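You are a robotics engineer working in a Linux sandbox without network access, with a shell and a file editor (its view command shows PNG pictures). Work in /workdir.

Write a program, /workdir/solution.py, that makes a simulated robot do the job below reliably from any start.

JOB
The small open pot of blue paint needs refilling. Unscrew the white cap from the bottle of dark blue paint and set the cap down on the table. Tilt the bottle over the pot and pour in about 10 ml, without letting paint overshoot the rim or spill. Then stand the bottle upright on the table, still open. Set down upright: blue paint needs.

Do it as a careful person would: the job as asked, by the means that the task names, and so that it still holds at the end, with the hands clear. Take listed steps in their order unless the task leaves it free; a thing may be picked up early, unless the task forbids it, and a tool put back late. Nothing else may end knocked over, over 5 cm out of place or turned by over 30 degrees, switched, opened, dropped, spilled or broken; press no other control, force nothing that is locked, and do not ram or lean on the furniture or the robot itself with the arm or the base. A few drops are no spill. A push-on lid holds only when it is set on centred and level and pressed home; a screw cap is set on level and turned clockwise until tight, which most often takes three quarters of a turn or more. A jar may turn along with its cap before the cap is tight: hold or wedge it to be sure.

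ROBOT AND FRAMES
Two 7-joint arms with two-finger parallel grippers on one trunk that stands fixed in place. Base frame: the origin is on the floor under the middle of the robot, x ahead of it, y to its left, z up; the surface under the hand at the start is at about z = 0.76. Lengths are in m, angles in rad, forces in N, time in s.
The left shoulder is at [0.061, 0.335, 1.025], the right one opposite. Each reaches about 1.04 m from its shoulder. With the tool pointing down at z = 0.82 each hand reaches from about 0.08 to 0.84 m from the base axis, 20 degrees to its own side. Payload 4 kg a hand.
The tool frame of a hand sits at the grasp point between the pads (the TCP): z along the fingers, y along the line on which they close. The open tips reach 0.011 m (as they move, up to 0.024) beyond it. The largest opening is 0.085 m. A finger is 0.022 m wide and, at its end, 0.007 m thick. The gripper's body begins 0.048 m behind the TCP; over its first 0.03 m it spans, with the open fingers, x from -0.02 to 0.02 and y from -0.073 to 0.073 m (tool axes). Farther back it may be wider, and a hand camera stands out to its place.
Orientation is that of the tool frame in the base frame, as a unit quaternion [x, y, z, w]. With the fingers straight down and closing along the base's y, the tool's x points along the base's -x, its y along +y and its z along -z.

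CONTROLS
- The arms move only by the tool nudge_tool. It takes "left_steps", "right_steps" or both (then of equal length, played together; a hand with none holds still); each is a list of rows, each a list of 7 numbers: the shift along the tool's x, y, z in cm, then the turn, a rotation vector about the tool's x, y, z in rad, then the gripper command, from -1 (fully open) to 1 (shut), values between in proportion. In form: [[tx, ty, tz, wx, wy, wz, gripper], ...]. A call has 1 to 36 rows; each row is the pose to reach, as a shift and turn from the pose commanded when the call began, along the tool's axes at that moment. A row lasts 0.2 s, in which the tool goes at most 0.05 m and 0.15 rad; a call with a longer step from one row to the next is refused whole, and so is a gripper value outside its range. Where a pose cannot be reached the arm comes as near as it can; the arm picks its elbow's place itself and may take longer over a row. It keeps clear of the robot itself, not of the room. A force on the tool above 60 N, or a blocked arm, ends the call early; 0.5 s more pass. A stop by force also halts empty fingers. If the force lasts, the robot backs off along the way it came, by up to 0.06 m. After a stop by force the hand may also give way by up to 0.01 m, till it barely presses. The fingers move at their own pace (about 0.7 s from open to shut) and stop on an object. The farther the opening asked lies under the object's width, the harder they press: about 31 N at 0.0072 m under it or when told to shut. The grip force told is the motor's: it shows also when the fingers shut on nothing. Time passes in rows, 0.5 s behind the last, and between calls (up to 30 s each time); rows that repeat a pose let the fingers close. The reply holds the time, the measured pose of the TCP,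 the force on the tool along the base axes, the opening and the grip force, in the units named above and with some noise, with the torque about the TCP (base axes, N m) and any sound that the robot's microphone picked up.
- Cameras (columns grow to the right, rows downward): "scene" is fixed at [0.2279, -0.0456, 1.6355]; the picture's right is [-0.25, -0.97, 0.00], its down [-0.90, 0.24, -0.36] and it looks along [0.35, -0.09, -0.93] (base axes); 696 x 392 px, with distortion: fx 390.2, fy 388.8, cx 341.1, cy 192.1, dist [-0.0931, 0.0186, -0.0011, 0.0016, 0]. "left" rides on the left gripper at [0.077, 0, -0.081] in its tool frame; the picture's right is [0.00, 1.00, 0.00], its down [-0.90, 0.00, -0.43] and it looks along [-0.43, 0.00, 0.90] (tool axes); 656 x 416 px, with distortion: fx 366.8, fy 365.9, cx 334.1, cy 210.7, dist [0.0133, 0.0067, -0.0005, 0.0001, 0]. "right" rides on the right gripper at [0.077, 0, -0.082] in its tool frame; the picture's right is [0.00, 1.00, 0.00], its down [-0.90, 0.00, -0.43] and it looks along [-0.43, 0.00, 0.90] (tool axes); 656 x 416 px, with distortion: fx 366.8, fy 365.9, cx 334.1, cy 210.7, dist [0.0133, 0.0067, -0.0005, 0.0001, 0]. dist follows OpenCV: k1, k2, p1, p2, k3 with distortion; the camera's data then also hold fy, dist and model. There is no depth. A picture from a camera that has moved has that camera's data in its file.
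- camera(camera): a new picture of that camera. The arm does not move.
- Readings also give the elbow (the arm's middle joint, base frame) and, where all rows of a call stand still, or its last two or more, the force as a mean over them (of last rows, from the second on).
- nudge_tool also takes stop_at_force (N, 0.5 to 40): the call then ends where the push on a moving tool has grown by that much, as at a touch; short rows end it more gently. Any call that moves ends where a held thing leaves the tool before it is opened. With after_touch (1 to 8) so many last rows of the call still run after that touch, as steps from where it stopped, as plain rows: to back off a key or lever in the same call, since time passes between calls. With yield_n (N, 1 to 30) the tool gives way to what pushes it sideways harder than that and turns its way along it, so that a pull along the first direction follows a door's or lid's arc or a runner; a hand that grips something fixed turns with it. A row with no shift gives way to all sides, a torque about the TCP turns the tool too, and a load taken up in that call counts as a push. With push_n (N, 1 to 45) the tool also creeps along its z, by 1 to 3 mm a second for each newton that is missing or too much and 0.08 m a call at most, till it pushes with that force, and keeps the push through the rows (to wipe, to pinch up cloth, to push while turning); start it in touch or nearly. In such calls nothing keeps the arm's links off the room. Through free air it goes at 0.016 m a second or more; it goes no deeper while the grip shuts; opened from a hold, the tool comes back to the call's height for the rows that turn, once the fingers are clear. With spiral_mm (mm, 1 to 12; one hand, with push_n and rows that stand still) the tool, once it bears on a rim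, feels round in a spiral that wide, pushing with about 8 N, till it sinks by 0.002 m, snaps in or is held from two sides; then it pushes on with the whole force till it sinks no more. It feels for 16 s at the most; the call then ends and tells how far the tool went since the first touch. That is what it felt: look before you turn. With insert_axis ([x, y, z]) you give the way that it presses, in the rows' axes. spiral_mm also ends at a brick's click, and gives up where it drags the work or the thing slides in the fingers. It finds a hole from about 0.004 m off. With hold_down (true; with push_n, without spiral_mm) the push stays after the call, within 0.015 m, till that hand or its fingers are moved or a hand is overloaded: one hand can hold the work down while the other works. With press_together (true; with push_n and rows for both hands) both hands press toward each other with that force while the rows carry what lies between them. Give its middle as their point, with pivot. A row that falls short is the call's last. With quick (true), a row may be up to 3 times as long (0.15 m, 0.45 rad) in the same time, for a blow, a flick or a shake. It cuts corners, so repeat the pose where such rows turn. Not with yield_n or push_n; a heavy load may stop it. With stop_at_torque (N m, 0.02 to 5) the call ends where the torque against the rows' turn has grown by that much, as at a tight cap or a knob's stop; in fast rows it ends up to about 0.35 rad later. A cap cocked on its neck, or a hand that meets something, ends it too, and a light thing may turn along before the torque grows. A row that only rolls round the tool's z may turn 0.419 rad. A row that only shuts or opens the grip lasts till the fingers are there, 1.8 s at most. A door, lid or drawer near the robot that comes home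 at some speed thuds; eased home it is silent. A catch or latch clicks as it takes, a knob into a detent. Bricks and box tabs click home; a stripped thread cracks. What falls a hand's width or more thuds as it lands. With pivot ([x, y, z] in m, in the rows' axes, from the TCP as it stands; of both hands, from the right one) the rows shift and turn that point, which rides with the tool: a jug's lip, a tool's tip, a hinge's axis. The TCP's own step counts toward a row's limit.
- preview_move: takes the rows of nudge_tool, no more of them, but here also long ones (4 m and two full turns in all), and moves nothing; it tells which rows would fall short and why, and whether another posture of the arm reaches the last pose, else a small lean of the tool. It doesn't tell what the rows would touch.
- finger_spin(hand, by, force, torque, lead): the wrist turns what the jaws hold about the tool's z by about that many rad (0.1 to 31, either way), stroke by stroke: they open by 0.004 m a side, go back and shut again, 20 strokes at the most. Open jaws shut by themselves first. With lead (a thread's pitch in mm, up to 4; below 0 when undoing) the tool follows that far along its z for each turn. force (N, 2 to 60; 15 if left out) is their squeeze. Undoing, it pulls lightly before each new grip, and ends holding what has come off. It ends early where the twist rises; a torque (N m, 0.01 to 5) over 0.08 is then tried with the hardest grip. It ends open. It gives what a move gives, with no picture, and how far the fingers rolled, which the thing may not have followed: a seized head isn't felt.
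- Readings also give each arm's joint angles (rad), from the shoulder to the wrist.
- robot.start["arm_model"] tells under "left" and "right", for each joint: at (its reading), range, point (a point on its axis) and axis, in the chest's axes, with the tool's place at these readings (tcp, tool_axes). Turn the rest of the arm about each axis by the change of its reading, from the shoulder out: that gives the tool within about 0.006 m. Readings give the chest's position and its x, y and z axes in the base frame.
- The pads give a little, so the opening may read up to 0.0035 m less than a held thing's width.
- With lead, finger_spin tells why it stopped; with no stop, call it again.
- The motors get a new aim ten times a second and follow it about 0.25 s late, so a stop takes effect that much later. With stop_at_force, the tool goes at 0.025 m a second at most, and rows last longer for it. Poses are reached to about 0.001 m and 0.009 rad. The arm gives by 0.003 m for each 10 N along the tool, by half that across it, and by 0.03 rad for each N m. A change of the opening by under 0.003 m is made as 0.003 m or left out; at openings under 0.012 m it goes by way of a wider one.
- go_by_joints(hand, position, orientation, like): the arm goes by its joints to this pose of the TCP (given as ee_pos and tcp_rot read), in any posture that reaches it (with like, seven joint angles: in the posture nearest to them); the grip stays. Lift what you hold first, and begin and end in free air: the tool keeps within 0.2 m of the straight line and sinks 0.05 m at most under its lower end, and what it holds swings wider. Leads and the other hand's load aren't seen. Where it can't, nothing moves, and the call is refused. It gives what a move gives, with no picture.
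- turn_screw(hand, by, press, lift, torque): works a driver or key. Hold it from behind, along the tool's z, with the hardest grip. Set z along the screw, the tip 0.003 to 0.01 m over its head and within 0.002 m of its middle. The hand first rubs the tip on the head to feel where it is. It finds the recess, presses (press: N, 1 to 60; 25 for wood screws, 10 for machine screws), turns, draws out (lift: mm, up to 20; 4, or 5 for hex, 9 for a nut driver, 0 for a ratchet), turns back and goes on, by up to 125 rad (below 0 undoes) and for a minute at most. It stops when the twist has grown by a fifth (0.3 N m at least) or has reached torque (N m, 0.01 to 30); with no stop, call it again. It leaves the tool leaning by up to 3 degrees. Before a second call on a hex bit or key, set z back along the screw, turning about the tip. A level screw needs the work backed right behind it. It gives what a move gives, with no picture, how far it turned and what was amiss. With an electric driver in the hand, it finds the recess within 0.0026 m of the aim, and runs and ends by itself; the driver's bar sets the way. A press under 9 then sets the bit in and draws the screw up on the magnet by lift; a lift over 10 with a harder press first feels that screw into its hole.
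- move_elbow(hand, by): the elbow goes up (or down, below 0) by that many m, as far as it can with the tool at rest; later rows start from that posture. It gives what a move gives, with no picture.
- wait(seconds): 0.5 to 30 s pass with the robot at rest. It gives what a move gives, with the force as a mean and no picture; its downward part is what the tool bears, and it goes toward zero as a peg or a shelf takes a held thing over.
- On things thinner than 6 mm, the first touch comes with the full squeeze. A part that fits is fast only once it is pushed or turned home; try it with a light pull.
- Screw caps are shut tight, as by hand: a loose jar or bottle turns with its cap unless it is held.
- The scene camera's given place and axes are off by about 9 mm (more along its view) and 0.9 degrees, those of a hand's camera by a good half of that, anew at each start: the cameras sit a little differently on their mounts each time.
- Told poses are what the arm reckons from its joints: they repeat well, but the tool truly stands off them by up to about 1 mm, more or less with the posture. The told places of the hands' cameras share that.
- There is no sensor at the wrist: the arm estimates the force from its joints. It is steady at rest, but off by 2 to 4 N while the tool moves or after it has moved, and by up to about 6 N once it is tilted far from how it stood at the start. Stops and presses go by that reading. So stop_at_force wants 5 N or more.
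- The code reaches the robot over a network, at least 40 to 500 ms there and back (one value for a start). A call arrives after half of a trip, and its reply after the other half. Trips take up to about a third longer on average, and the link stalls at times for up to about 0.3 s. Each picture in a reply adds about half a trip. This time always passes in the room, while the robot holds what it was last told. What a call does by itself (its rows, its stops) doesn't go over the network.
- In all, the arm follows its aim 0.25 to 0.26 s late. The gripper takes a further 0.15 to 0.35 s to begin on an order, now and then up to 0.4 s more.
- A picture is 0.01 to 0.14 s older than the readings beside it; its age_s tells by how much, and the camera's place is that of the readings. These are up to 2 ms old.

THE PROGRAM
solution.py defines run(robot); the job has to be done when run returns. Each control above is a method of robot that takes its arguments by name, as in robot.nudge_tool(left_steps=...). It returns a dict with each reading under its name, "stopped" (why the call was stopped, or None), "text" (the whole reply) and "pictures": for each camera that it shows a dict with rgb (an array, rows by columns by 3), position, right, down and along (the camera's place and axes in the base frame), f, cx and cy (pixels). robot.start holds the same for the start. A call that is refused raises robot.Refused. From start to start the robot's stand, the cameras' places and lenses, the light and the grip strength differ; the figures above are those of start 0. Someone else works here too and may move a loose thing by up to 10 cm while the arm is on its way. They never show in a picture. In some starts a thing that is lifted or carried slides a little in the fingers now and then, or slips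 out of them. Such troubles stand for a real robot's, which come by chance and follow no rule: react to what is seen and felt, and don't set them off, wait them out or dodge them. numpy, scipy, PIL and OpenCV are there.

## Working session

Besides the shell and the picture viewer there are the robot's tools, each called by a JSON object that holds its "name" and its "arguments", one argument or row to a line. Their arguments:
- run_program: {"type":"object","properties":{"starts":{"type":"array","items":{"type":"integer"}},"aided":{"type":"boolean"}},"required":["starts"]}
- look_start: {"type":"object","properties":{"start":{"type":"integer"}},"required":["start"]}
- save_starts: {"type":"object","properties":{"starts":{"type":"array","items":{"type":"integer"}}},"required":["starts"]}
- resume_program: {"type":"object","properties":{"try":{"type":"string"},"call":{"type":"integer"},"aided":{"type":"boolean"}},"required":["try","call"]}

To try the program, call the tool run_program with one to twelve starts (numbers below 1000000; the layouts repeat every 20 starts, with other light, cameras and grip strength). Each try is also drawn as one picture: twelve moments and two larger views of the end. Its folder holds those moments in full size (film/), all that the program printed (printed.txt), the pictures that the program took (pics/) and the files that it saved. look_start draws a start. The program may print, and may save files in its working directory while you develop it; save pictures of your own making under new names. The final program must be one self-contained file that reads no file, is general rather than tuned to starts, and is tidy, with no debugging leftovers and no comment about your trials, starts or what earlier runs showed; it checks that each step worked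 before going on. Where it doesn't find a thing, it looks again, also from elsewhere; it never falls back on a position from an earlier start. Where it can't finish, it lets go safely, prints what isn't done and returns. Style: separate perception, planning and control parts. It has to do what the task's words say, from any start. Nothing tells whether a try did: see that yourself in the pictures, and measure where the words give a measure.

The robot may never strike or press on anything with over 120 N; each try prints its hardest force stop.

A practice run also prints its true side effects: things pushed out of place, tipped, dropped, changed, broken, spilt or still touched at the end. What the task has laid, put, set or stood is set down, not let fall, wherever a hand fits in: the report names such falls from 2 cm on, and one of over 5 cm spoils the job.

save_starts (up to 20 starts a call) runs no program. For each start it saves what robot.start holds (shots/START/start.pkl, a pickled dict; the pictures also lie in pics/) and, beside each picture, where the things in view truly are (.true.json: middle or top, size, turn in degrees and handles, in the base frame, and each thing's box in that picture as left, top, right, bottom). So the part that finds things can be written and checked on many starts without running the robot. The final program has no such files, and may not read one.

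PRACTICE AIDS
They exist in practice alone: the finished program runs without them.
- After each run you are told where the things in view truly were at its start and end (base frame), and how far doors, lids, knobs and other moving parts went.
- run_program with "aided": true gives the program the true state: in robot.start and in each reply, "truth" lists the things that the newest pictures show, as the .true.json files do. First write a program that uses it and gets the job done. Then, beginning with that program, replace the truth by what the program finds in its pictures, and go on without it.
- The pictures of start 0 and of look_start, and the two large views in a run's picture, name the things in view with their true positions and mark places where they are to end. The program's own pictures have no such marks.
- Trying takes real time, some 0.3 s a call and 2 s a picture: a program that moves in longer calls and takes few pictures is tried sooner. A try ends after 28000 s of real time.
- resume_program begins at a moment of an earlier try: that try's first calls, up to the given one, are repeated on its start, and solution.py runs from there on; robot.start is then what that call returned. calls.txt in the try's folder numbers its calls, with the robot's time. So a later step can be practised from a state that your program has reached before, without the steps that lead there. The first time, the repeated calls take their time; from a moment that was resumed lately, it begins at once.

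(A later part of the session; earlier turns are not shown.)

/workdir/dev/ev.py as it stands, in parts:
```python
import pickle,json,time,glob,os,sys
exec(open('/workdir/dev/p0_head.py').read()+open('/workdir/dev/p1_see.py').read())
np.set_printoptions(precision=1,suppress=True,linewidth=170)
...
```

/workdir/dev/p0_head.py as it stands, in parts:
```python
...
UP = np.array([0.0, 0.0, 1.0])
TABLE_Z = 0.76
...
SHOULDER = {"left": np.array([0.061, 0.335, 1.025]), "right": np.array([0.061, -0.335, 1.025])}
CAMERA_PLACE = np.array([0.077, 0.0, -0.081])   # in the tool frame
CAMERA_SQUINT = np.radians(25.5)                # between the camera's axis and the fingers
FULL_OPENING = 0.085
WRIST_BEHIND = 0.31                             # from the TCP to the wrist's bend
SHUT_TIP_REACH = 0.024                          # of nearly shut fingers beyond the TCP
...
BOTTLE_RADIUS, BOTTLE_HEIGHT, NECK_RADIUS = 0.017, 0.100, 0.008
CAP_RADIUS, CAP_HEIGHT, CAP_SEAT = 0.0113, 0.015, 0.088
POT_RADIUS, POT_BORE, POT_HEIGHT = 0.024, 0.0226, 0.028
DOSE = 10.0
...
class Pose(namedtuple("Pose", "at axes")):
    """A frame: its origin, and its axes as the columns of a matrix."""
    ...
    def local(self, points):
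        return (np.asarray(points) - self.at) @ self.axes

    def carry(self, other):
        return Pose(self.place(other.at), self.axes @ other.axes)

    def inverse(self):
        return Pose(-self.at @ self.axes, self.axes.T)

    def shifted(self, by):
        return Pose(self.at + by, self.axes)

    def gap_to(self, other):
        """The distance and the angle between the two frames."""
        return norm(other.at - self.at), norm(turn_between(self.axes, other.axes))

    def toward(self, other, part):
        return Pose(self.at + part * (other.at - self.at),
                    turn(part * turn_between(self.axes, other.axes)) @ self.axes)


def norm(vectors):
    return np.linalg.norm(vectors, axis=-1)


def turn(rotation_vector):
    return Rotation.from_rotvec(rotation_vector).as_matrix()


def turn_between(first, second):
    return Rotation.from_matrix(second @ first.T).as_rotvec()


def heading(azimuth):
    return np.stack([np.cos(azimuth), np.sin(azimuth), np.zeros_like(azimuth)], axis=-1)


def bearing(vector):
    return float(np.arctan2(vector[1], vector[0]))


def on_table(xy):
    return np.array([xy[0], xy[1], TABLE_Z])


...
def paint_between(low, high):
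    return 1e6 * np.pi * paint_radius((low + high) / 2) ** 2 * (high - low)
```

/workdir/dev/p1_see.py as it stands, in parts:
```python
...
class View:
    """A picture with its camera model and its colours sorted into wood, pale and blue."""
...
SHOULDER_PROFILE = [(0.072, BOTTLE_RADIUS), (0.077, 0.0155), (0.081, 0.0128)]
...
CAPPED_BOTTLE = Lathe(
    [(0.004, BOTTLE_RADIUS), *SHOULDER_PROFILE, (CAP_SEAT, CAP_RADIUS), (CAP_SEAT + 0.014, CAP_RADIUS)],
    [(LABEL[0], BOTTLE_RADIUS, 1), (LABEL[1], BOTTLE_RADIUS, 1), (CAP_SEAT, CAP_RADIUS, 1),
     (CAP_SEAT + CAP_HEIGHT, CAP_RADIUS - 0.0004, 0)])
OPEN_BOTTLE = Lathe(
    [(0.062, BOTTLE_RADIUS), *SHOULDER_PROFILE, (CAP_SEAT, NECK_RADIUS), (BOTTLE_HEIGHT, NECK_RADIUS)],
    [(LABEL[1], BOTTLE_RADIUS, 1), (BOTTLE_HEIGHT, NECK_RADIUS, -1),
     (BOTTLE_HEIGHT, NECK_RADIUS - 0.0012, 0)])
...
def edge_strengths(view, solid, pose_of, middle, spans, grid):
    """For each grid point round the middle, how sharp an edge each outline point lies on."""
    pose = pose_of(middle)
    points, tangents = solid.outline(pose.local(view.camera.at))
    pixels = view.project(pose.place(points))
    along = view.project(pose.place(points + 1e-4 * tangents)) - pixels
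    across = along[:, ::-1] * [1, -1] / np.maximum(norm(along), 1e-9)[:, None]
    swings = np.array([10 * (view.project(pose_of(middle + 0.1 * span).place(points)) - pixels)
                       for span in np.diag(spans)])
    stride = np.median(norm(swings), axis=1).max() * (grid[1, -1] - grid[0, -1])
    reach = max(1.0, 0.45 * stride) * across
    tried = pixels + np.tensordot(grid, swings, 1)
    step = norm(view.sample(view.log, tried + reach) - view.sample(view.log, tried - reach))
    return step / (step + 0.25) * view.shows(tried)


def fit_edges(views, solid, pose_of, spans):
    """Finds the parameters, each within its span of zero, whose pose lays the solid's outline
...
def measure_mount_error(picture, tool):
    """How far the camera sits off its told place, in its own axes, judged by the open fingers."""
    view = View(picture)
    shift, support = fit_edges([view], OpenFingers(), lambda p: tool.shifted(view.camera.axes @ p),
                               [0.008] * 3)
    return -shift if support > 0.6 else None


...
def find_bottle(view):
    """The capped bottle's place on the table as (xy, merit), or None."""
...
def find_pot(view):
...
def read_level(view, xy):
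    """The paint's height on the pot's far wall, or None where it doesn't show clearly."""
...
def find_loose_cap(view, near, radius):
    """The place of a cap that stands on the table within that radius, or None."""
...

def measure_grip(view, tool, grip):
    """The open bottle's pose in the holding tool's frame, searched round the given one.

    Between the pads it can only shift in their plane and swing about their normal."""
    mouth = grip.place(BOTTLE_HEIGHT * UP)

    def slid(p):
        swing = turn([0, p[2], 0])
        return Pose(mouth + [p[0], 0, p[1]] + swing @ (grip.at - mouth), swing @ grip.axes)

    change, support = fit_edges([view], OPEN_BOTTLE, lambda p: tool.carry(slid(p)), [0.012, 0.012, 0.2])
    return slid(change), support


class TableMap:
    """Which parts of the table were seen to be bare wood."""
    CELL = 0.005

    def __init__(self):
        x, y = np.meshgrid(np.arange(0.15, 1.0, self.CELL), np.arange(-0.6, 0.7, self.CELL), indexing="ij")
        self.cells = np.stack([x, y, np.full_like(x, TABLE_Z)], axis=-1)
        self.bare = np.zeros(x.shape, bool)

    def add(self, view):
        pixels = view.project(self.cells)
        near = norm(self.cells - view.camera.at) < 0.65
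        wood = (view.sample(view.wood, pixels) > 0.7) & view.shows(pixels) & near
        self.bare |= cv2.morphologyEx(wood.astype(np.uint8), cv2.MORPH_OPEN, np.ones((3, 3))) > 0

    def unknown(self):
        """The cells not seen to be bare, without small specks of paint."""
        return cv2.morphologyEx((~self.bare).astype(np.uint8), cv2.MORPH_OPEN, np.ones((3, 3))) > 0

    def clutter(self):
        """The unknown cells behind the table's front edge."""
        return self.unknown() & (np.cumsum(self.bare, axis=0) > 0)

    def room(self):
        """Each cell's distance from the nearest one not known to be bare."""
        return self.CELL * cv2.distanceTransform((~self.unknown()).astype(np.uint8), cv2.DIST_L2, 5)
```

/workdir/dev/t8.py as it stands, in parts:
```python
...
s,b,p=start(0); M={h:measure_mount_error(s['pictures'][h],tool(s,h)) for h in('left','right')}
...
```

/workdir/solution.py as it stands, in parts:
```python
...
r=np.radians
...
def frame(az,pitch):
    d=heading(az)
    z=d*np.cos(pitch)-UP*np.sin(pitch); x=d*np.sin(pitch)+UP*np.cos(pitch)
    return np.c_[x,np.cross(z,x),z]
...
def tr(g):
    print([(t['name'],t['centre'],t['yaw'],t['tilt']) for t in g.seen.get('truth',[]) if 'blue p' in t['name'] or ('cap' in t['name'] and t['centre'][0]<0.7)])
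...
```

View /workdir/pics/z.png

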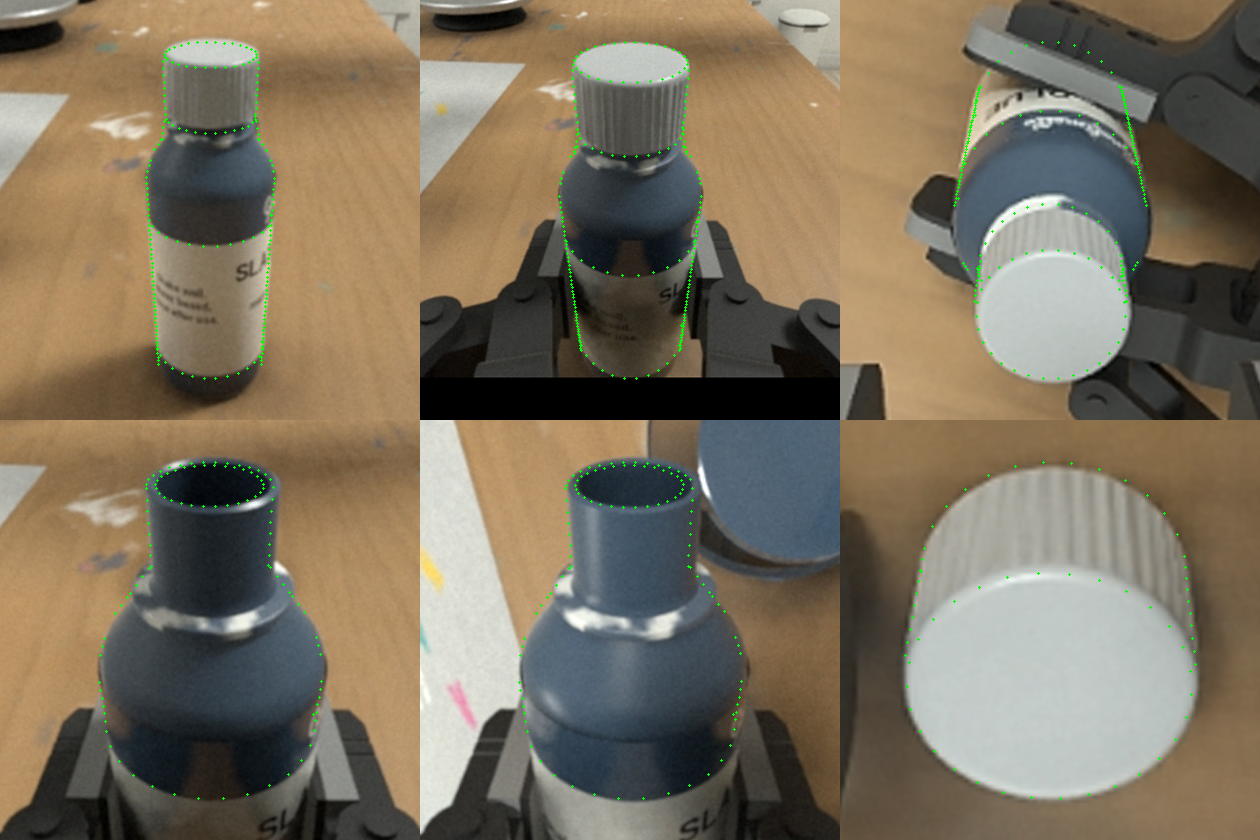

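```bash
cd /workdir/dev; python3 - <<'E'
s=open('p1_see.py').read()
a=s.index('def measure_grip'); b=s.index('class TableMap')
s=s[:a]+'''def measure_grip(view, tool, grip):
    """The open bottle's pose in the holding tool's frame, searched round the given one.

    Between the pads it can shift in their plane and swing about their normal."""
    mouth = grip.place(BOTTLE_HEIGHT * UP)

    def slid(p):
        swing = turn([0, p[2], 0])
        return Pose(mouth + [p[0], 0, p[1]] + swing @ (grip.at - mouth), swing @ grip.axes)

    rough = slid(fit_edges([view], OPEN_BOTTLE, lambda p: tool.carry(slid(p)), [0.012, 0.012, 0.2])[0])
    shift, support = fit_edges([view], OPEN_BOTTLE, lambda p: tool.carry(rough.shifted(p)), [0.0015] * 3)
    return rough.shifted(shift), support


'''+s[b:]
s=s.replace("reach = max(1.0, 0.45 * stride)","reach = max(1.3, 0.45 * stride)")
open('p1_see.py','w').write(s)
E
cat > p2_plan.py <<'E'
# ------------------------------------------------------------------------------ planning

HOLD_HEIGHT = 0.04              # of the holding hand's TCP over the bottle's foot
HOLD_PITCH = np.radians(10)     # lifts the wrist off the table
CAP_OVERHANG = 0.0025           # of the cap below the finger tips, so that it lands first
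CARRY_GAP = 0.02                # under the carried bottle and the hand that holds it
LIP_GAP = 0.02                  # between the pot's rim and the bottle's lip
LIP_SHORT = 0.003               # of the pot's middle, as the stream may arc forward
DRY_TILT, STEEPEST_TILT = np.radians(50), np.radians(125)


def hand_axes(azimuth, pitch):
    """Fingers along the azimuth and pitched down, closing level, with the camera on top."""
    z = np.cos(pitch) * heading(azimuth) - np.sin(pitch) * UP
    x = np.sin(pitch) * heading(azimuth) + np.cos(pitch) * UP
    return np.column_stack([x, np.cross(z, x), z])


def from_above(xy, height, azimuth=np.pi):
    return Pose(on_table(xy) + height * UP, hand_axes(azimuth, np.pi / 2))


def from_the_side(xy, azimuth, back=0.0, up=0.0):
    return Pose(on_table(xy) - back * heading(azimuth) + (HOLD_HEIGHT + up) * UP,
                hand_axes(azimuth, HOLD_PITCH))


def upright(xy, azimuth, height=0.0):
    """The bottle's pose; its x axis is the way that the holding hand points."""
    return Pose(on_table(xy) + height * UP, turn(azimuth * UP))


def lookouts(side):
    """Poses from which a hand's camera covers the table in front of the robot."""
    sign = 1 if side == "left" else -1
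    return [from_above((x, sign * y), height)
            for x, y, height in ((0.48, 0.14, 0.33), (0.60, 0.20, 0.28), (0.42, 0.28, 0.28))]


def distance_to_segment(points, first, last):
    along = last - first
    part = np.clip((points - first) @ along / max(along @ along, 1e-9), 0, 1)
    return norm(points - first - part[..., None] * along)


def rank_approaches(table, bottle, pot):
    """Azimuths from which the left hand may take the bottle, the freest first."""
    clutter = table.cells[table.clutter()][:, :2]

    def cost(azimuth):
        way = heading(azimuth)[:2]
        hand = bottle - 0.04 * way, bottle - 0.26 * way
        crowding = np.clip(0.09 - distance_to_segment(clutter, *hand), 0, None).sum()
        near_pot = max(0.0, 0.105 - distance_to_segment(pot, bottle, hand[1]))
        stretch = norm(bottle - WRIST_BEHIND * way - SHOULDER["left"][:2])
        awkward = max(0.0, 0.36 - stretch, stretch - 0.66)
        return crowding + 300 * near_pot + 40 * awkward + 1.5 * abs(azimuth + np.pi / 2)

    return sorted(np.radians(np.arange(-130, -25, 10)), key=cost)


def rank_cap_places(table, bottle, azimuth, pot):
    """Bare places for the cap, out of the way of the bottle, its hand and the pot."""
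    cells = table.cells[..., :2]
    hand_end = bottle - 0.35 * heading(azimuth)[:2]
    pouring_side = pot - 0.11 * heading(pour_azimuth(pot))[:2]
    margins = [table.room() - 0.035, norm(cells - pot) - 0.085,
               distance_to_segment(cells, bottle, hand_end) - 0.13,
               distance_to_segment(cells, bottle, pouring_side) - 0.09,
               distance_to_segment(cells, pot, pouring_side) - 0.07,
               0.68 - norm(cells - SHOULDER["right"][:2]), cells[..., 0] - 0.3]
    cost = norm(cells - bottle) + 20 * sum(np.clip(-margin, 0, None) for margin in margins)
    places = []
    for _ in range(4):
        places.append(cells[np.unravel_index(np.argmin(cost), cost.shape)])
        cost[norm(cells - places[-1]) < 0.04] = np.inf
    return places


def gauge_pose(pot, azimuth):
    """The right hand's pose for looking over the pot's near rim at the paint's far edge."""
    dip, above_axis = np.radians(50), np.radians(9)
    eye = on_table(pot) + 0.018 * UP - 0.185 * hand_axes(azimuth, dip)[:, 2]
    axes = hand_axes(azimuth, dip + above_axis - CAMERA_SQUINT)
    return Pose(eye - axes @ CAMERA_PLACE, axes)


def pour_azimuth(pot):
    """Pouring across the left arm's reach keeps its wrist well inside its range."""
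    return bearing(pot - SHOULDER["left"][:2]) - np.pi / 2


RIM = heading(np.linspace(0, 2 * np.pi, 16, endpoint=False))
BOTTLE_HULL = np.concatenate([radius * RIM + height * UP for height, radius in (
    (0, BOTTLE_RADIUS), (0.04, BOTTLE_RADIUS), *SHOULDER_PROFILE, (BOTTLE_HEIGHT, NECK_RADIUS))])
HAND_HULL = np.concatenate([
    np.array([[0.011, 0.026, 0.022], [0.014, 0.036, -0.005], [0.018, 0.06, -0.06]]) * [x, y, 1]
    for x in (1, -1) for y in (1, -1)] + [0.04 * RIM - 0.09 * UP, 0.047 * RIM - 0.2 * UP])


def clear_tool_pose(bottle, grip, pot):
    """The tool's pose for that pose of the bottle, raised clear of the table and the pot."""
    tool = bottle.carry(grip.inverse())
    points = np.concatenate([bottle.place(BOTTLE_HULL), tool.place(HAND_HULL)])
    floor = np.interp(norm(points[:, :2] - pot) - POT_RADIUS, [0.008, 0.03], [POT_HEIGHT + 0.009, CARRY_GAP])
    return tool.shifted(max(0.0, np.max(TABLE_Z + floor - points[:, 2])) * UP)


def carry_path(first, last, grip, pot):
    """Tool poses that take the bottle from one pose to another."""
    return [clear_tool_pose(first.toward(last, part), grip, pot) for part in np.linspace(0, 1, 13)]


class Pouring(namedtuple("Pouring", "pot azimuth lean")):
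    """A way to pour: toward the azimuth, with the hand leaning that far from straight above."""

    def bottle_pose(self, tilt):
        way = heading(self.azimuth)
        axes = turn(tilt * np.cross(UP, way)) @ turn((self.azimuth + self.lean) * UP)
        lip = NECK_RADIUS * heading(-self.lean) + BOTTLE_HEIGHT * UP
        aim = on_table(self.pot) - LIP_SHORT * way + (POT_HEIGHT + LIP_GAP) * UP
        return Pose(aim - axes @ lip, axes)

    def path(self, first, last, grip):
        """Tool poses that tilt the bottle about its lip, the first tilt left out."""
        count = max(1, int(np.ceil(abs(last - first) / np.radians(7))))
        return [clear_tool_pose(self.bottle_pose(tilt), grip, self.pot)
                for tilt in np.linspace(first, last, count + 1)[1:]]


def rank_pourings(pot):
    return [Pouring(pot, pour_azimuth(pot) + np.radians(swing), np.radians(lean))
            for swing, lean in ((0, 18), (15, 10), (0, 32), (-15, 18), (25, 0), (15, 32), (0, 45))]


def steps_through(start, poses, stride, swing):
    """Poses one row apart along the straight ways from the start through the given poses."""
    steps = []
    for pose in poses:
        distance, angle = start.gap_to(pose)
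        count = max(1, int(np.ceil(max(distance / stride, angle / swing))))
        steps += [start.toward(pose, (k + 1) / count) for k in range(count)]
        start = pose
    return steps


E
cat > p3_ctl.py <<'E'
# ------------------------------------------------------------------------------- control

class Trouble(Exception):
    """A step that can't be brought off."""


class Hand:
    """One arm with its gripper and camera, moved by poses in the base frame."""
    MOST_ROWS = 36

    def __init__(self, robot, side, readings):
        self.robot, self.side, self.readings = robot, side, readings
        self.aim = self.pose
        self.opening = FULL_OPENING
        self.mount_error = None

    @property
    def pose(self):
        return Pose(np.array(self.readings[self.side + "_ee_pos"], float),
                    Rotation.from_quat(self.readings[self.side + "_tcp_rot"]).as_matrix())

    @property
    def width(self):
        return self.readings[self.side + "_width"]

    def holds(self, radius):
        return self.opening == 0 and -0.005 < self.width - 2 * radius < 0.004

    def view(self, picture):
        """The picture as a view; while the fingers are open they serve to place the camera."""
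        if self.mount_error is None and self.width > FULL_OPENING - 0.001:
            self.mount_error = measure_mount_error(picture, self.pose)
        return View(picture) if self.mount_error is None else View(picture, self.mount_error)

    def look(self):
        return self.view(self.robot.camera(camera=self.side)["pictures"][self.side])

    def rows(self, poses):
        command = 1 - 2 * self.opening / FULL_OPENING
        return {self.side + "_steps": [
            [*(100 * self.aim.local(pose.at)).tolist(),
             *(turn_between(self.aim.axes, pose.axes) @ self.aim.axes).tolist(), command]
            for pose in poses]}

    def on_aim(self):
        distance, angle = self.pose.gap_to(self.aim)
        return distance < 0.0025 and angle < 0.025

    def can_reach(self, poses):
        reply = self.robot.preview_move(**self.rows(poses[-self.MOST_ROWS:]))
        return self.side + " hand would fall short" not in reply

    def move(self, *poses, stride=0.035, swing=0.14, **options):
        """Goes through the poses. Tells whether it came to the last one without a stop."""
        if not self.on_aim():
            self.aim = self.pose
        steps = steps_through(self.aim, poses, stride, swing)
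        for first in range(0, len(steps), self.MOST_ROWS):
            part = steps[first:first + self.MOST_ROWS]
            reply = self.robot.nudge_tool(**self.rows(part), **options)
            self.readings.update(reply)
            self.aim = self.pose if reply["stopped"] else part[-1]
            distance, angle = self.pose.gap_to(self.aim)
            if reply["stopped"] or distance > 0.005 or angle > 0.05:
                return False
        return True

    def go(self, *poses, **options):
        if not (self.move(*poses, **options) or self.move(poses[-1], **options)):
            raise Trouble(f"the {self.side} hand can't get where it has to go")

    def travel(self, pose, height):
        """Goes to the pose by a way that keeps at least that height over the table."""
        def raised(p):
            return p.shifted(max(0.0, TABLE_Z + height - p.at[2]) * UP)
        self.go(raised(self.aim), raised(pose), pose)

    def set_opening(self, opening):
        self.opening = opening
        self.move(self.aim)

    def lower_to_touch(self, depth):
        """Feels downward by that much at most. Tells whether it met something."""
        return not self.move(self.aim.shifted(-depth * UP), stride=0.0015, stop_at_force=6)

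    def unscrew(self):
        """Turns what is between the fingers counterclockwise. Tells whether it came off."""
        reply = self.robot.finger_spin(hand=self.side, by=-4 * np.pi, force=30, torque=1.5, lead=-3)
        self.readings.update(reply)
        self.aim = self.pose
        came_off = "come off" in reply["text"]
        self.opening = 0 if came_off else self.width
        return came_off


class Refill:
    """The job, step by step."""

    def __init__(self, robot):
        self.robot = robot
        self.readings = dict(robot.start)
        self.left, self.right = (Hand(robot, side, self.readings) for side in ("left", "right"))
        self.table = TableMap()
        self.bottle = self.pot = self.azimuth = self.grip = None
        self.pouring, self.tilt = None, 0.0
        self.first_level, self.poured = None, 0.0

    # Finding things.

    def search(self, find, hands, what):
        """Looks from where the hands are, and then from lookout after lookout."""
        for poses in [[None] * len(hands), *zip(*(lookouts(hand.side) for hand in hands))]:
            for hand, pose in zip(hands, poses):
                if pose is not None:
                    hand.travel(pose, 0.2)
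                view = hand.look()
                self.table.add(view)
                found = find(view)
                if found is not None:
                    return found
        raise Trouble(f"the {what} is nowhere to be seen")

    def survey(self):
        views = [hand.view(self.robot.start["pictures"][hand.side]) for hand in (self.left, self.right)]
        for view in views:
            self.table.add(view)
        hands = [self.left, self.right]
        bottles, pots = filter(None, map(find_bottle, views)), filter(None, map(find_pot, views))
        self.bottle = (max(bottles, key=lambda b: b[1], default=None)
                       or self.search(find_bottle, hands, "bottle"))[0]
        self.pot = (max(pots, key=lambda p: p.merit, default=None) or self.search(find_pot, hands, "pot")).xy

    # Taking the bottle.

    def choose_approach(self):
        for azimuth in rank_approaches(self.table, self.bottle, self.pot):
            if self.left.can_reach([from_the_side(self.bottle, azimuth, back, up)
                                    for back, up in ((0.13, 0.15), (0.12, 0.03), (0, 0))]):
                return azimuth
        raise Trouble("the bottle is out of reach")

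    def close_in(self):
        """Brings the open left hand round the bottle, looking again at each stage.
        Tells whether the bottle stayed where it was expected."""
        stages = ((0.13, 0.15), (0.12, 0.03), (0.05, 0.01), (0.0, 0.0))
        for back, up in stages:
            pose = from_the_side(self.bottle, self.azimuth, back, up)
            if (back, up) == stages[0]:
                self.left.travel(pose, HOLD_HEIGHT + up)
            else:
                self.left.go(pose, stride=0.02)
            view = self.left.look()
            self.table.add(view)
            found = find_bottle(view)
            if found is None or norm(found[0] - self.bottle) > (0.02 if back else 0.006):
                return False
            self.bottle = found[0]
        return True

    def withdraw_left(self):
        """Takes the open left hand straight back and then up."""
        back = self.left.aim.shifted(-0.06 * self.left.aim.axes[:, 2])
        self.left.go(back, back.shifted(max(0.0, TABLE_Z + 0.19 - back.at[2]) * UP), stride=0.02)

    def take_bottle(self):
        for _ in range(5):
            self.azimuth = self.choose_approach()
            if self.close_in():
                self.left.set_opening(0)
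                if self.left.holds(BOTTLE_RADIUS):
                    ahead = self.left.pose.axes[:, 2] @ (on_table(self.bottle) + HOLD_HEIGHT * UP - self.left.pose.at)
                    self.bottle = self.left.pose.place([0, 0, ahead])[:2]
                    self.grip = self.left.pose.inverse().carry(upright(self.bottle, self.azimuth))
                    return
                self.left.set_opening(FULL_OPENING)
            self.withdraw_left()
            self.bottle = self.search(find_bottle, [self.left, self.right], "bottle")[0]
        raise Trouble("the bottle couldn't be gripped")

    # The cap.

    def held_bottle(self):
        return self.left.pose.carry(self.grip)

    def remove_cap(self):
        right = self.right
        for _ in range(4):
            foot = self.held_bottle().at
            height = foot[2] - TABLE_Z + CAP_SEAT + CAP_OVERHANG + SHUT_TIP_REACH
            right.opening = 0.048
            right.travel(from_above(foot[:2], height + 0.04), height + 0.04)
            view = right.look()
            self.table.add(view)
            shift, support = fit_edges([view], CAPPED_BOTTLE,
                                       lambda p: Pose(foot + [*p, 0], np.eye(3)), [0.008] * 2)
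            # Across the holding fingers the bottle's place is felt; along them it is seen.
            way = heading(self.azimuth)[:2]
            xy = foot[:2] + (way * (way @ shift) if support > 0.6 else 0)
            if not right.move(from_above(xy, height + 0.035), from_above(xy, height), stride=0.01, stop_at_force=10):
                continue
            right.set_opening(0)
            if right.holds(CAP_RADIUS) and right.unscrew():
                right.go(right.aim.shifted(0.022 * UP), stride=0.005)
                self.grip, support = measure_grip(self.left.look(), self.left.pose, self.grip)
                if right.holds(CAP_RADIUS) and support > 0.6:
                    return
                raise Trouble("the cap was lost")
            right.set_opening(0.048)
        raise Trouble("the cap doesn't come off")

    def set_cap_down(self):
        right = self.right
        place = rank_cap_places(self.table, self.bottle, self.azimuth, self.pot)[0]
        resting = CAP_OVERHANG + SHUT_TIP_REACH
        right.travel(from_above(place, resting + 0.04), resting + 0.11)
        right.go(from_above(place, resting + 0.007), stride=0.01)
        right.lower_to_touch(0.016)
        right.set_opening(0.045)
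        right.go(right.aim.shifted(0.06 * UP), stride=0.015)
        if find_loose_cap(right.look(), place, 0.02) is None:
            raise Trouble("the cap isn't where it was set down")

    # Pouring.

    def watch_pot(self):
        """Sets the right hand's camera on the pot, wherever that is now."""
        right = self.right
        right.opening = FULL_OPENING
        for _ in range(4):
            pose = gauge_pose(self.pot, np.pi / 2)
            right.travel(pose, 0.14)
            view = right.look()
            pot = find_pot(view) or self.search(find_pot, [right], "pot")
            stayed = norm(pot.xy - self.pot) < 0.015
            self.pot = pot.xy
            level = read_level(view, pot.xy)
            if stayed and level is not None:
                self.first_level = level
                return
        raise Trouble("the paint's level in the pot can't be read")

    def bring_bottle_over_pot(self):
        start = self.held_bottle()
        for pouring in rank_pourings(self.pot):
            path = carry_path(start, pouring.bottle_pose(DRY_TILT), self.grip, self.pot)
            if self.left.can_reach(path + pouring.path(DRY_TILT, STEEPEST_TILT, self.grip)):
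                self.pouring = pouring
                self.left.go(*path, stride=0.015)
                self.tilt = DRY_TILT
                return
        raise Trouble("the pot is out of reach")

    def tilt_to(self, tilt):
        self.left.go(*self.pouring.path(self.tilt, tilt, self.grip))
        self.tilt = tilt

    def gauge(self):
        view = self.right.look()
        level = read_level(view, self.pot)
        if level is None:
            raise Trouble("the paint's level in the pot can't be read")
        self.poured = paint_between(self.first_level, level)
        return self.poured

    def check_grip(self):
        grip, support = measure_grip(self.left.look(), self.left.pose, self.grip)
        if support > 0.65:
            self.grip = grip

    def pour(self):
        self.bring_bottle_over_pot()
        self.check_grip()
        self.first_level = read_level(self.right.look(), self.pot)
        self.tilt_to(np.radians(60))
        before = 0.0
        for count in range(100):
            now = self.gauge()
            rate, before = now - before, now
            if now + 1.5 * rate > DOSE - 0.5:
                break
            if rate < 0.25:
                if self.tilt >= STEEPEST_TILT:
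                    break
                if now < 0.3 and count % 3 == 0:
                    self.check_grip()
                self.tilt_to(self.tilt + np.radians(2))
        self.tilt_to(self.tilt - np.radians(25))
        self.gauge()
        self.robot.wait(seconds=3)
        self.gauge()

    def stand_bottle(self):
        left = self.left
        if self.tilt > DRY_TILT:
            self.tilt_to(DRY_TILT)
        left.go(*carry_path(self.held_bottle(), upright(self.bottle, self.azimuth), self.grip, self.pot), stride=0.015)
        self.check_grip()
        left.go(upright(self.bottle, self.azimuth, 0.005).carry(self.grip.inverse()), stride=0.005)
        left.lower_to_touch(0.014)
        left.set_opening(FULL_OPENING)
        self.withdraw_left()
        self.right.go(self.right.aim.shifted(0.12 * UP))

    def run(self):
        self.survey()
        self.take_bottle()
        self.remove_cap()
        self.set_cap_down()
        self.watch_pot()
        self.pour()
        self.stand_bottle()


def run(robot):
    try:
        Refill(robot).run()
    except Trouble as trouble:
        print("Not done:", trouble)
E
cat > devwrap.py <<'E'


# ---- development logging
import pickle as _pk, functools as _ft
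np.set_printoptions(precision=1, suppress=True, linewidth=200)
class _Proxy:
    def __init__(s, r):
        s.r = r; s.start = r.start; s.Refused = r.Refused; s.n = 0; s.last = dict(r.start); s.tr = {}
        s.truth(r.start)
    def truth(s, rep):
        for t in rep.get('truth', []):
            if 'centre' not in t: continue
            k = t['name']
            if 'bottle cap' in k and t['centre'][0] > s.tr.get('x0', 9) + 0.25: continue
            if k == 'blue paint pot': s.tr.setdefault('x0', t['centre'][0])
            if k not in ('blue paint pot', 'blue paint bottle', 'paint bottle cap'): continue
            v = (tuple(t['centre']), t.get('tilt'))
            if s.tr.get(k) != v: print('      TRUE', k, *v); s.tr[k] = v
    def __getattr__(s, name):
        def call(**kw):
            rep = getattr(s.r, name)(**kw); s.n += 1
            if name == 'camera':
                _pk.dump((rep['pictures'][kw['camera']], {k: v for k, v in {**s.last, **rep}.items() if k != 'pictures'}), open('c%03d.pkl' % s.n, 'wb'))
                print('#%d cam %s' % (s.n, kw['camera']))
            elif name == 'preview_move': print('#%d preview %s' % (s.n, rep['text'][:150]))
            else:
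                s.last.update(rep); h = kw.get('hand') or ('right' if 'right_steps' in kw else 'left')
                print('#%d %s %s n=%d t=%.1f' % (s.n, name[:6], h, len(kw.get(h + '_steps', [])), rep['clock']), np.array(rep[h + '_ee_pos']) * 1000, 'w=%.1f' % (1000 * rep[h + '_width']), 'F', rep[h + '_force'], 'q', ' '.join('%.2f' % q for q in rep[h + '_joint angles']), (rep['stopped'] or '')[:110], [(k, v) for k, v in rep.items() if any(w in k for w in ('sound', 'heard', 'roll', 'stroke', 'short'))] or '')
            s.truth(rep)
            return rep
        return call
def _fmt(v):
    if isinstance(v, Pose): return 'mouth %s tiltx %.1f' % (1000 * v.place(0.1 * UP), np.degrees(np.arctan2(v.axes[2, 2], v.axes[0, 2])))
    if isinstance(v, np.ndarray): return str(v * 1000)
    if isinstance(v, (tuple, list)): return '(' + ', '.join(map(_fmt, v)) + ')'
    return '%.4f' % v if isinstance(v, float) else str(v)
def _spy(f):
    @_ft.wraps(f)
    def g(*a, **k):
        out = f(*a, **k); print('   ', f.__name__, _fmt(out)); return out
    return g
for _n in 'measure_mount_error find_bottle find_pot read_level find_loose_cap measure_grip rank_cap_places'.split():
    if _n in globals(): globals()[_n] = _spy(globals()[_n])
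def _step(f):
    def g(s, *a, **k):
        if f.__name__ != 'gauge': print('==', f.__name__)
        out = f(s, *a, **k)
        if f.__name__ == 'gauge': print('    GAUGE tilt %.1f poured %.2f' % (np.degrees(s.tilt), s.poured))
        return out
    return g
for _n in 'survey take_bottle remove_cap set_cap_down watch_pot pour stand_bottle gauge search'.split():
    if hasattr(Refill, _n): setattr(Refill, _n, _step(getattr(Refill, _n)))
_run = run
def run(robot): _run(_Proxy(robot))
E
cat > build.sh <<'E'
cd /workdir/dev; cat p0_head.py p1_see.py p2_plan.py p3_ctl.py $1 > ../solution.py; python3 -m py_compile ../solution.py; rm -rf ../__pycache__
E
sh build.sh devwrap.py; python3 t8.py | head -8
```

```text
002_start0/c [-1.   1.9] 0.9949748743718593 0.8073438245112065
002_start0/e [-1.4  0.9] 0.8341708542713567 0.6737955346650999
003_start0/a [-1.2 -0.7] 0.9067357512953368 0.9722222222222222
004_start0/a [-0.   0.4 -1.1] [ 0.  -0.7  0. ] 0.9537037037037037 0.2330019474029541
005_start0/l50 [ 0.3  0.6 -1. ] [0. 0. 0.] 0.9259259259259259 0.2118539810180664
005_start0/l71 [ 0.4  0.7 -2. ] [0. 0. 0.] 0.9166666666666666 0.20816946029663086
005_start0/l89 [0.2 1.8 5.3] [ 0.  -5.3  0. ] 0.7685185185185185 0.20774555206298828
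[408.9 -84.7]
```

{"name": "run_program", "arguments": {
  "starts": [1],
  "aided": true
}}

```text
start 1: the program ran to its end; ended at 118 s after 96 calls; force stops 0; side effects: none; picture: runs/007_start1/film.png
truly, at the start (base frame, m): blue paint bottle middle [0.59, 0.05, 0.81], turned -90.0 degrees; blue paint pot middle [0.59, -0.1, 0.774], turned -90.0 degrees; craft table top [0.82, -0.1, 0.76], turned -90.0 degrees; paint bottle cap middle [0.59, 0.05, 0.856], turned -90.0 degrees; small mixing cup middle [0.745, 0.245, 0.78], turned -90.0 degrees; bare oval cement stone middle [0.75, 0.36, 0.769], turned -102.0 degrees; left table drawer middle [0.619, 0.28, 0.659], slid to 0.0 (shut 0.0, open 0.32); wooden stirring stick middle [0.803, 0.32, 0.761], turned -94.0 degrees
truly, at the end (base frame, m): blue paint bottle middle [0.589, 0.053, 0.81], turned -90.0 degrees; blue paint pot middle [0.59, -0.1, 0.774], turned -90.0 degrees; craft table top [0.82, -0.1, 0.76], turned -90.0 degrees; paint bottle cap middle [0.465, 0.021, 0.767], turned -89.0 degrees; small mixing cup middle [0.745, 0.245, 0.78], turned -90.0 degrees; turntable plate middle [0.78, -0.37, 0.788], turned to -0.0 degrees (shut 0.0, open 360.0); slate blue oval stone middle [0.828, -0.12, 0.77], turned -87.0 degrees; painting turntable middle [0.78, -0.37, 0.77], turned -90.0 degrees; cotton swab middle [0.841, -0.285, 0.762], turned -100.0 degrees; paper towel middle [0.838, -0.088, 0.76], its own corners [[0.707, 0.061, 0.76], [0.689, -0.219, 0.76], [0.969, -0.237, 0.76], [0.987, 0.043, 0.76]], 100% lying open; pink pot lid middle [0.85, 0.235, 0.784], turned -90.0 degrees; cotton swab middle [0.863, -0.285, 0.762], turned -93.0 degrees; paint bottle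 cap middle [0.915, 0.125, 0.856], turned -78.0 degrees; pink paint pot middle [0.85, 0.235, 0.773], turned -90.0 degrees; cotton swab middle [0.885, -0.285, 0.762], turned -86.0 degrees; wooden stirring stick middle [0.803, 0.32, 0.761], turned -94.0 degrees
truly, parts that move: left table drawer slides from 0 (shut) to 320 (open) mm: 0 at the start, 0 to 0 on the way, 0 at the end; turntable plate turns from 0 (shut) to 360 (open) degrees: -0 at the start, -0 to -0 on the way, -0 at the end
el 0.0164
    GAUGE tilt 94.0 poured 4.23
#77 cam right
    read_level 0.0167
    GAUGE tilt 94.0 poured 4.62
#78 cam right
    read_level 0.0169
    GAUGE tilt 94.0 poured 4.94
#79 cam right
    read_level 0.0171
    GAUGE tilt 94.0 poured 5.24
#80 cam right
    read_level 0.0173
    GAUGE tilt 94.0 poured 5.52
#81 cam right
    read_level 0.0175
    GAUGE tilt 94.0 poured 5.85
#82 cam right
    read_level 0.0176
    GAUGE tilt 94.0 poured 6.04
#83 nudge_ left n=1 t=98.5 [627.3 -51.  824. ] w=33.9 F [-0.2, -0.4, -1.5] q 0.99 0.94 0.52 1.29 -0.14 0.67 1.60  
      TRUE blue paint bottle (0.622, -0.059, 0.821) 98
#84 cam right
    read_level 0.0186
    GAUGE tilt 96.0 poured 7.47
#85 nudge_ left n=4 t=100.1 [628.1 -50.2 810.7] w=33.9 F [1.8, 1.2, -1.7] q 0.59 0.92 0.14 1.25 -0.41 0.72 1.93  
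      TRUE blue paint bottle (0.622, -0.059, 0.812) 73
#86 cam right
      TRUE blue paint bottle (0.622, -0.058, 0.812) 73
    read_level 0.0195
    GAUGE tilt 71.0 poured 8.75
#87 wait left n=0 t=103.8 [628.2 -50.2 810.9] w=33.9 F [1.3, 2.0, -1.6] q 0.59 0.92 0.14 1.25 -0.41 0.72 1.93  
      TRUE blue paint bottle (0.622, -0.059, 0.812) 73
#88 cam right
    read_level 0.0201
    GAUGE tilt 71.0 poured 9.70
== stand_bottle
#89 nudge_ left n=4 t=105.4 [622.6 -56.6 819.8] w=33.9 F [1.1, 1.7, -2.7] q 0.32 1.00 -0.10 1.14 -0.58 0.92 2.09  
      TRUE blue paint bottle (0.617, -0.064, 0.824) 52
#90 nudge_ left n=13 t=108.6 [591.2  53.6 820.3] w=33.9 F [-0.7, 1.7, -2.3] q -0.33 1.31 -0.50 1.46 -1.07 1.05 2.57  
      TRUE blue paint bottle (0.591, 0.051, 0.83) 2
#91 cam left
    measure_grip (mouth [58.6 -0.5 -8.2] tiltx -11.3, 0.8519)
#92 nudge_ left n=3 t=110.2 [590.3  54.5 806.2] w=33.9 F [-0.8, 3.9, -0.7] q -0.33 1.34 -0.49 1.44 -1.06 1.05 2.58  
      TRUE blue paint bottle (0.59, 0.052, 0.816) 2
#93 nudge_ left n=10 t=112.5 [590.5  54.1 800.2] w=33.9 F [-0.7, 2.5, 0.5] q -0.33 1.36 -0.49 1.43 -1.06 1.06 2.59 stopped in row 9 (left hand): the force on the tool changed by as much as was asked; the commanded pose now li 
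      TRUE blue paint bottle (0.59, 0.052, 0.81) 1
#94 nudge_ left n=1 t=114.2 [589.9  54.5 800.4] w=85.1 F [-0.5, 3.3, -1.0] q -0.34 1.36 -0.49 1.44 -1.06 1.06 2.59  
      TRUE blue paint bottle (0.589, 0.053, 0.81) 0
#95 nudge_ left n=10 t=116.8 [589.3 113.5 950.7] w=85.1 F [-1.1, 3.7, -2.7] q -0.45 1.05 -0.50 1.51 -1.02 1.20 2.37  
#96 nudge_ right n=4 t=118.2 [ 588.8 -202.1  931.8] w=85.1 F [1.4, 1.2, -1.0] q -0.65 0.97 -0.77 1.46 -0.43 1.04 1.92
```

```bash
cd /workdir; grep -v "TRUE\|cam \|read_level" runs/007_start1/printed.txt | cut -c1-170 | awk '/== pour/{p=1} !p || /GAUGE|measure|preview/' | awk '/GAUGE/{printf "%s:%s ",$3,$5; next} {print}' | head -70
```

```text
== survey
    measure_mount_error [-1.9 -4.   2.7]
    measure_mount_error [ 0.8  1.4 -2.2]
    find_bottle ([587.7  49.7], 0.8291)
    find_bottle ([589.2  41.9], 0.8988)
    find_pot ([588.1 -99.7], 0.0144, 0.8472)
    find_pot ([ 590.4 -106.7], 0.0140, 1.0000)
== take_bottle
#1 preview every row is in reach
#2 nudge_ left n=17 t=4.7 [589.  172.5 949.8] w=85.1 F [0.2, 3.8, -1.2] q -0.51 1.06 -0.43 1.46 -0.99 1.35 2.38  
    find_bottle ([591.2  49.8], 0.7790)
#4 nudge_ left n=7 t=7.1 [591.4 169.3 830.1] w=85.1 F [-0.9, 2.7, -1.7] q -0.49 1.30 -0.41 1.38 -0.95 1.28 2.52  
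    find_bottle ([591.2  51.4], 0.5999)
#6 nudge_ left n=4 t=8.8 [591.2 101.1 809.2] w=85.1 F [-0.7, 3.5, -2.3] q -0.39 1.34 -0.44 1.41 -1.03 1.16 2.58  
    find_bottle ([591.3  51.8], 0.6225)
#8 nudge_ left n=3 t=10.3 [590.9  51.5 799.8] w=85.1 F [-0.4, 3.8, -1.4] q -0.33 1.37 -0.48 1.42 -1.07 1.08 2.60  
    find_bottle ([591.   51.6], 0.5693)
#10 nudge_ left n=1 t=12.5 [591.1  52.  800.1] w=33.9 F [-0.5, 4.0, -1.4] q -0.33 1.37 -0.48 1.42 -1.07 1.08 2.61  
== remove_cap
#11 nudge_ right n=12 t=16.2 [591.5  51.3 913.4] w=48.4 F [0.7, -0.2, -0.4] q 0.40 1.05 -0.76 0.74 0.64 1.51 2.26  
#13 nudge_ right n=5 t=18.7 [591.1  49.1 873.9] w=47.9 F [1.4, 0.0, 2.0] q 0.38 1.07 -0.74 0.83 0.65 1.41 2.23  
#14 nudge_ right n=1 t=20.1 [590.9  49.4 874.3] w=22.4 F [1.5, 0.4, 1.8] q 0.38 1.07 -0.74 0.83 0.65 1.41 2.23  
#15 finger right n=0 t=55.5 [590.9  48.9 883.7] w=22.4 F [0.6, -0.2, -1.4] q 0.38 1.06 -0.73 0.81 0.62 1.43 2.77 it has come off its thread and is still held [('fingers r
#16 nudge_ right n=5 t=57.1 [591.2  49.6 905.9] w=22.4 F [-0.3, 0.1, -2.8] q 0.39 1.05 -0.73 0.77 0.61 1.48 2.78  
    measure_grip (mouth [59.1 -0.9 -8.2] tiltx -12.0, 0.9074)
== set_cap_down
    rank_cap_places ([465.  20.], [510. -50.], [460.  60.], [480. -20.])
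#18 nudge_ right n=8 t=59.7 [465.2  19.8 826.1] w=22.4 F [0.1, -0.6, 1.6] q 0.40 0.84 -0.56 1.47 0.50 0.97 2.06  
#19 nudge_ right n=4 t=61.1 [465.2  20.3 793.1] w=22.4 F [0.0, -1.3, -0.3] q 0.41 0.89 -0.54 1.49 0.53 0.91 2.04  
#20 nudge_ right n=11 t=63.5 [465.1  20.5 786. ] w=22.4 F [0.3, -0.7, 0.6] q 0.41 0.90 -0.53 1.50 0.53 0.89 2.03 stopped in row 9 (right hand): the force on the tool chan
#21 nudge_ right n=1 t=64.9 [465.1  20.5 786. ] w=45.6 F [0.2, -0.5, 0.2] q 0.41 0.90 -0.53 1.50 0.53 0.89 2.03  
#22 nudge_ right n=5 t=66.5 [465.1  20.3 846.8] w=45.6 F [-0.1, -0.7, -1.6] q 0.39 0.81 -0.58 1.45 0.48 1.02 2.07  
    find_loose_cap [464.1  19.3]
== watch_pot
#24 nudge_ right n=18 t=70.9 [ 588.6 -201.4  811.4] w=85.1 F [1.2, 2.2, 2.1] q -0.62 1.19 -0.71 1.47 -0.39 0.89 2.08  
    find_pot ([588.1 -99.4], 0.0134, 1.0000)
#26 preview every row is in reach
    measure_grip (mouth [59.5 -0.3 -9.3] tiltx -10.0, 0.9444)
60.0:0.13     measure_grip (mouth [59.1 -0.8 -9.8] tiltx -10.0, 0.9444)
62.0:0.26 64.0:0.26 66.0:0.24     measure_grip (mouth [59.4 -0.2 -9.2] tiltx -9.3, 0.9352)
68.0:0.16 70.0:0.27 72.0:0.28     measure_grip (mouth [59.5 -0.9 -9.4] tiltx -9.8, 0.9352)
74.0:0.23 76.0:0.31 78.0:0.24     measure_grip (mouth [59.7 -0.6 -9.6] tiltx -10.3, 0.9259)
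80.0:0.26 82.0:0.21 84.0:0.23     measure_grip (mouth [59.3 -0.1 -9.4] tiltx -9.8, 0.9537)
86.0:0.21 88.0:0.13 90.0:0.16     measure_grip (mouth [ 60.    0.  -10.9] tiltx -12.0, 0.9352)
92.0:-0.03 94.0:2.10 94.0:2.66 94.0:3.08 94.0:3.43 94.0:3.88 94.0:4.23 94.0:4.62 94.0:4.94 94.0:5.24 94.0:5.52 94.0:5.85 94.0:6.04 96.0:7.47 71.0:8.75 71.0:9.70     measure_grip (mouth [58.6 -0.5 -8.2] tiltx -11.3, 0.8519)
```

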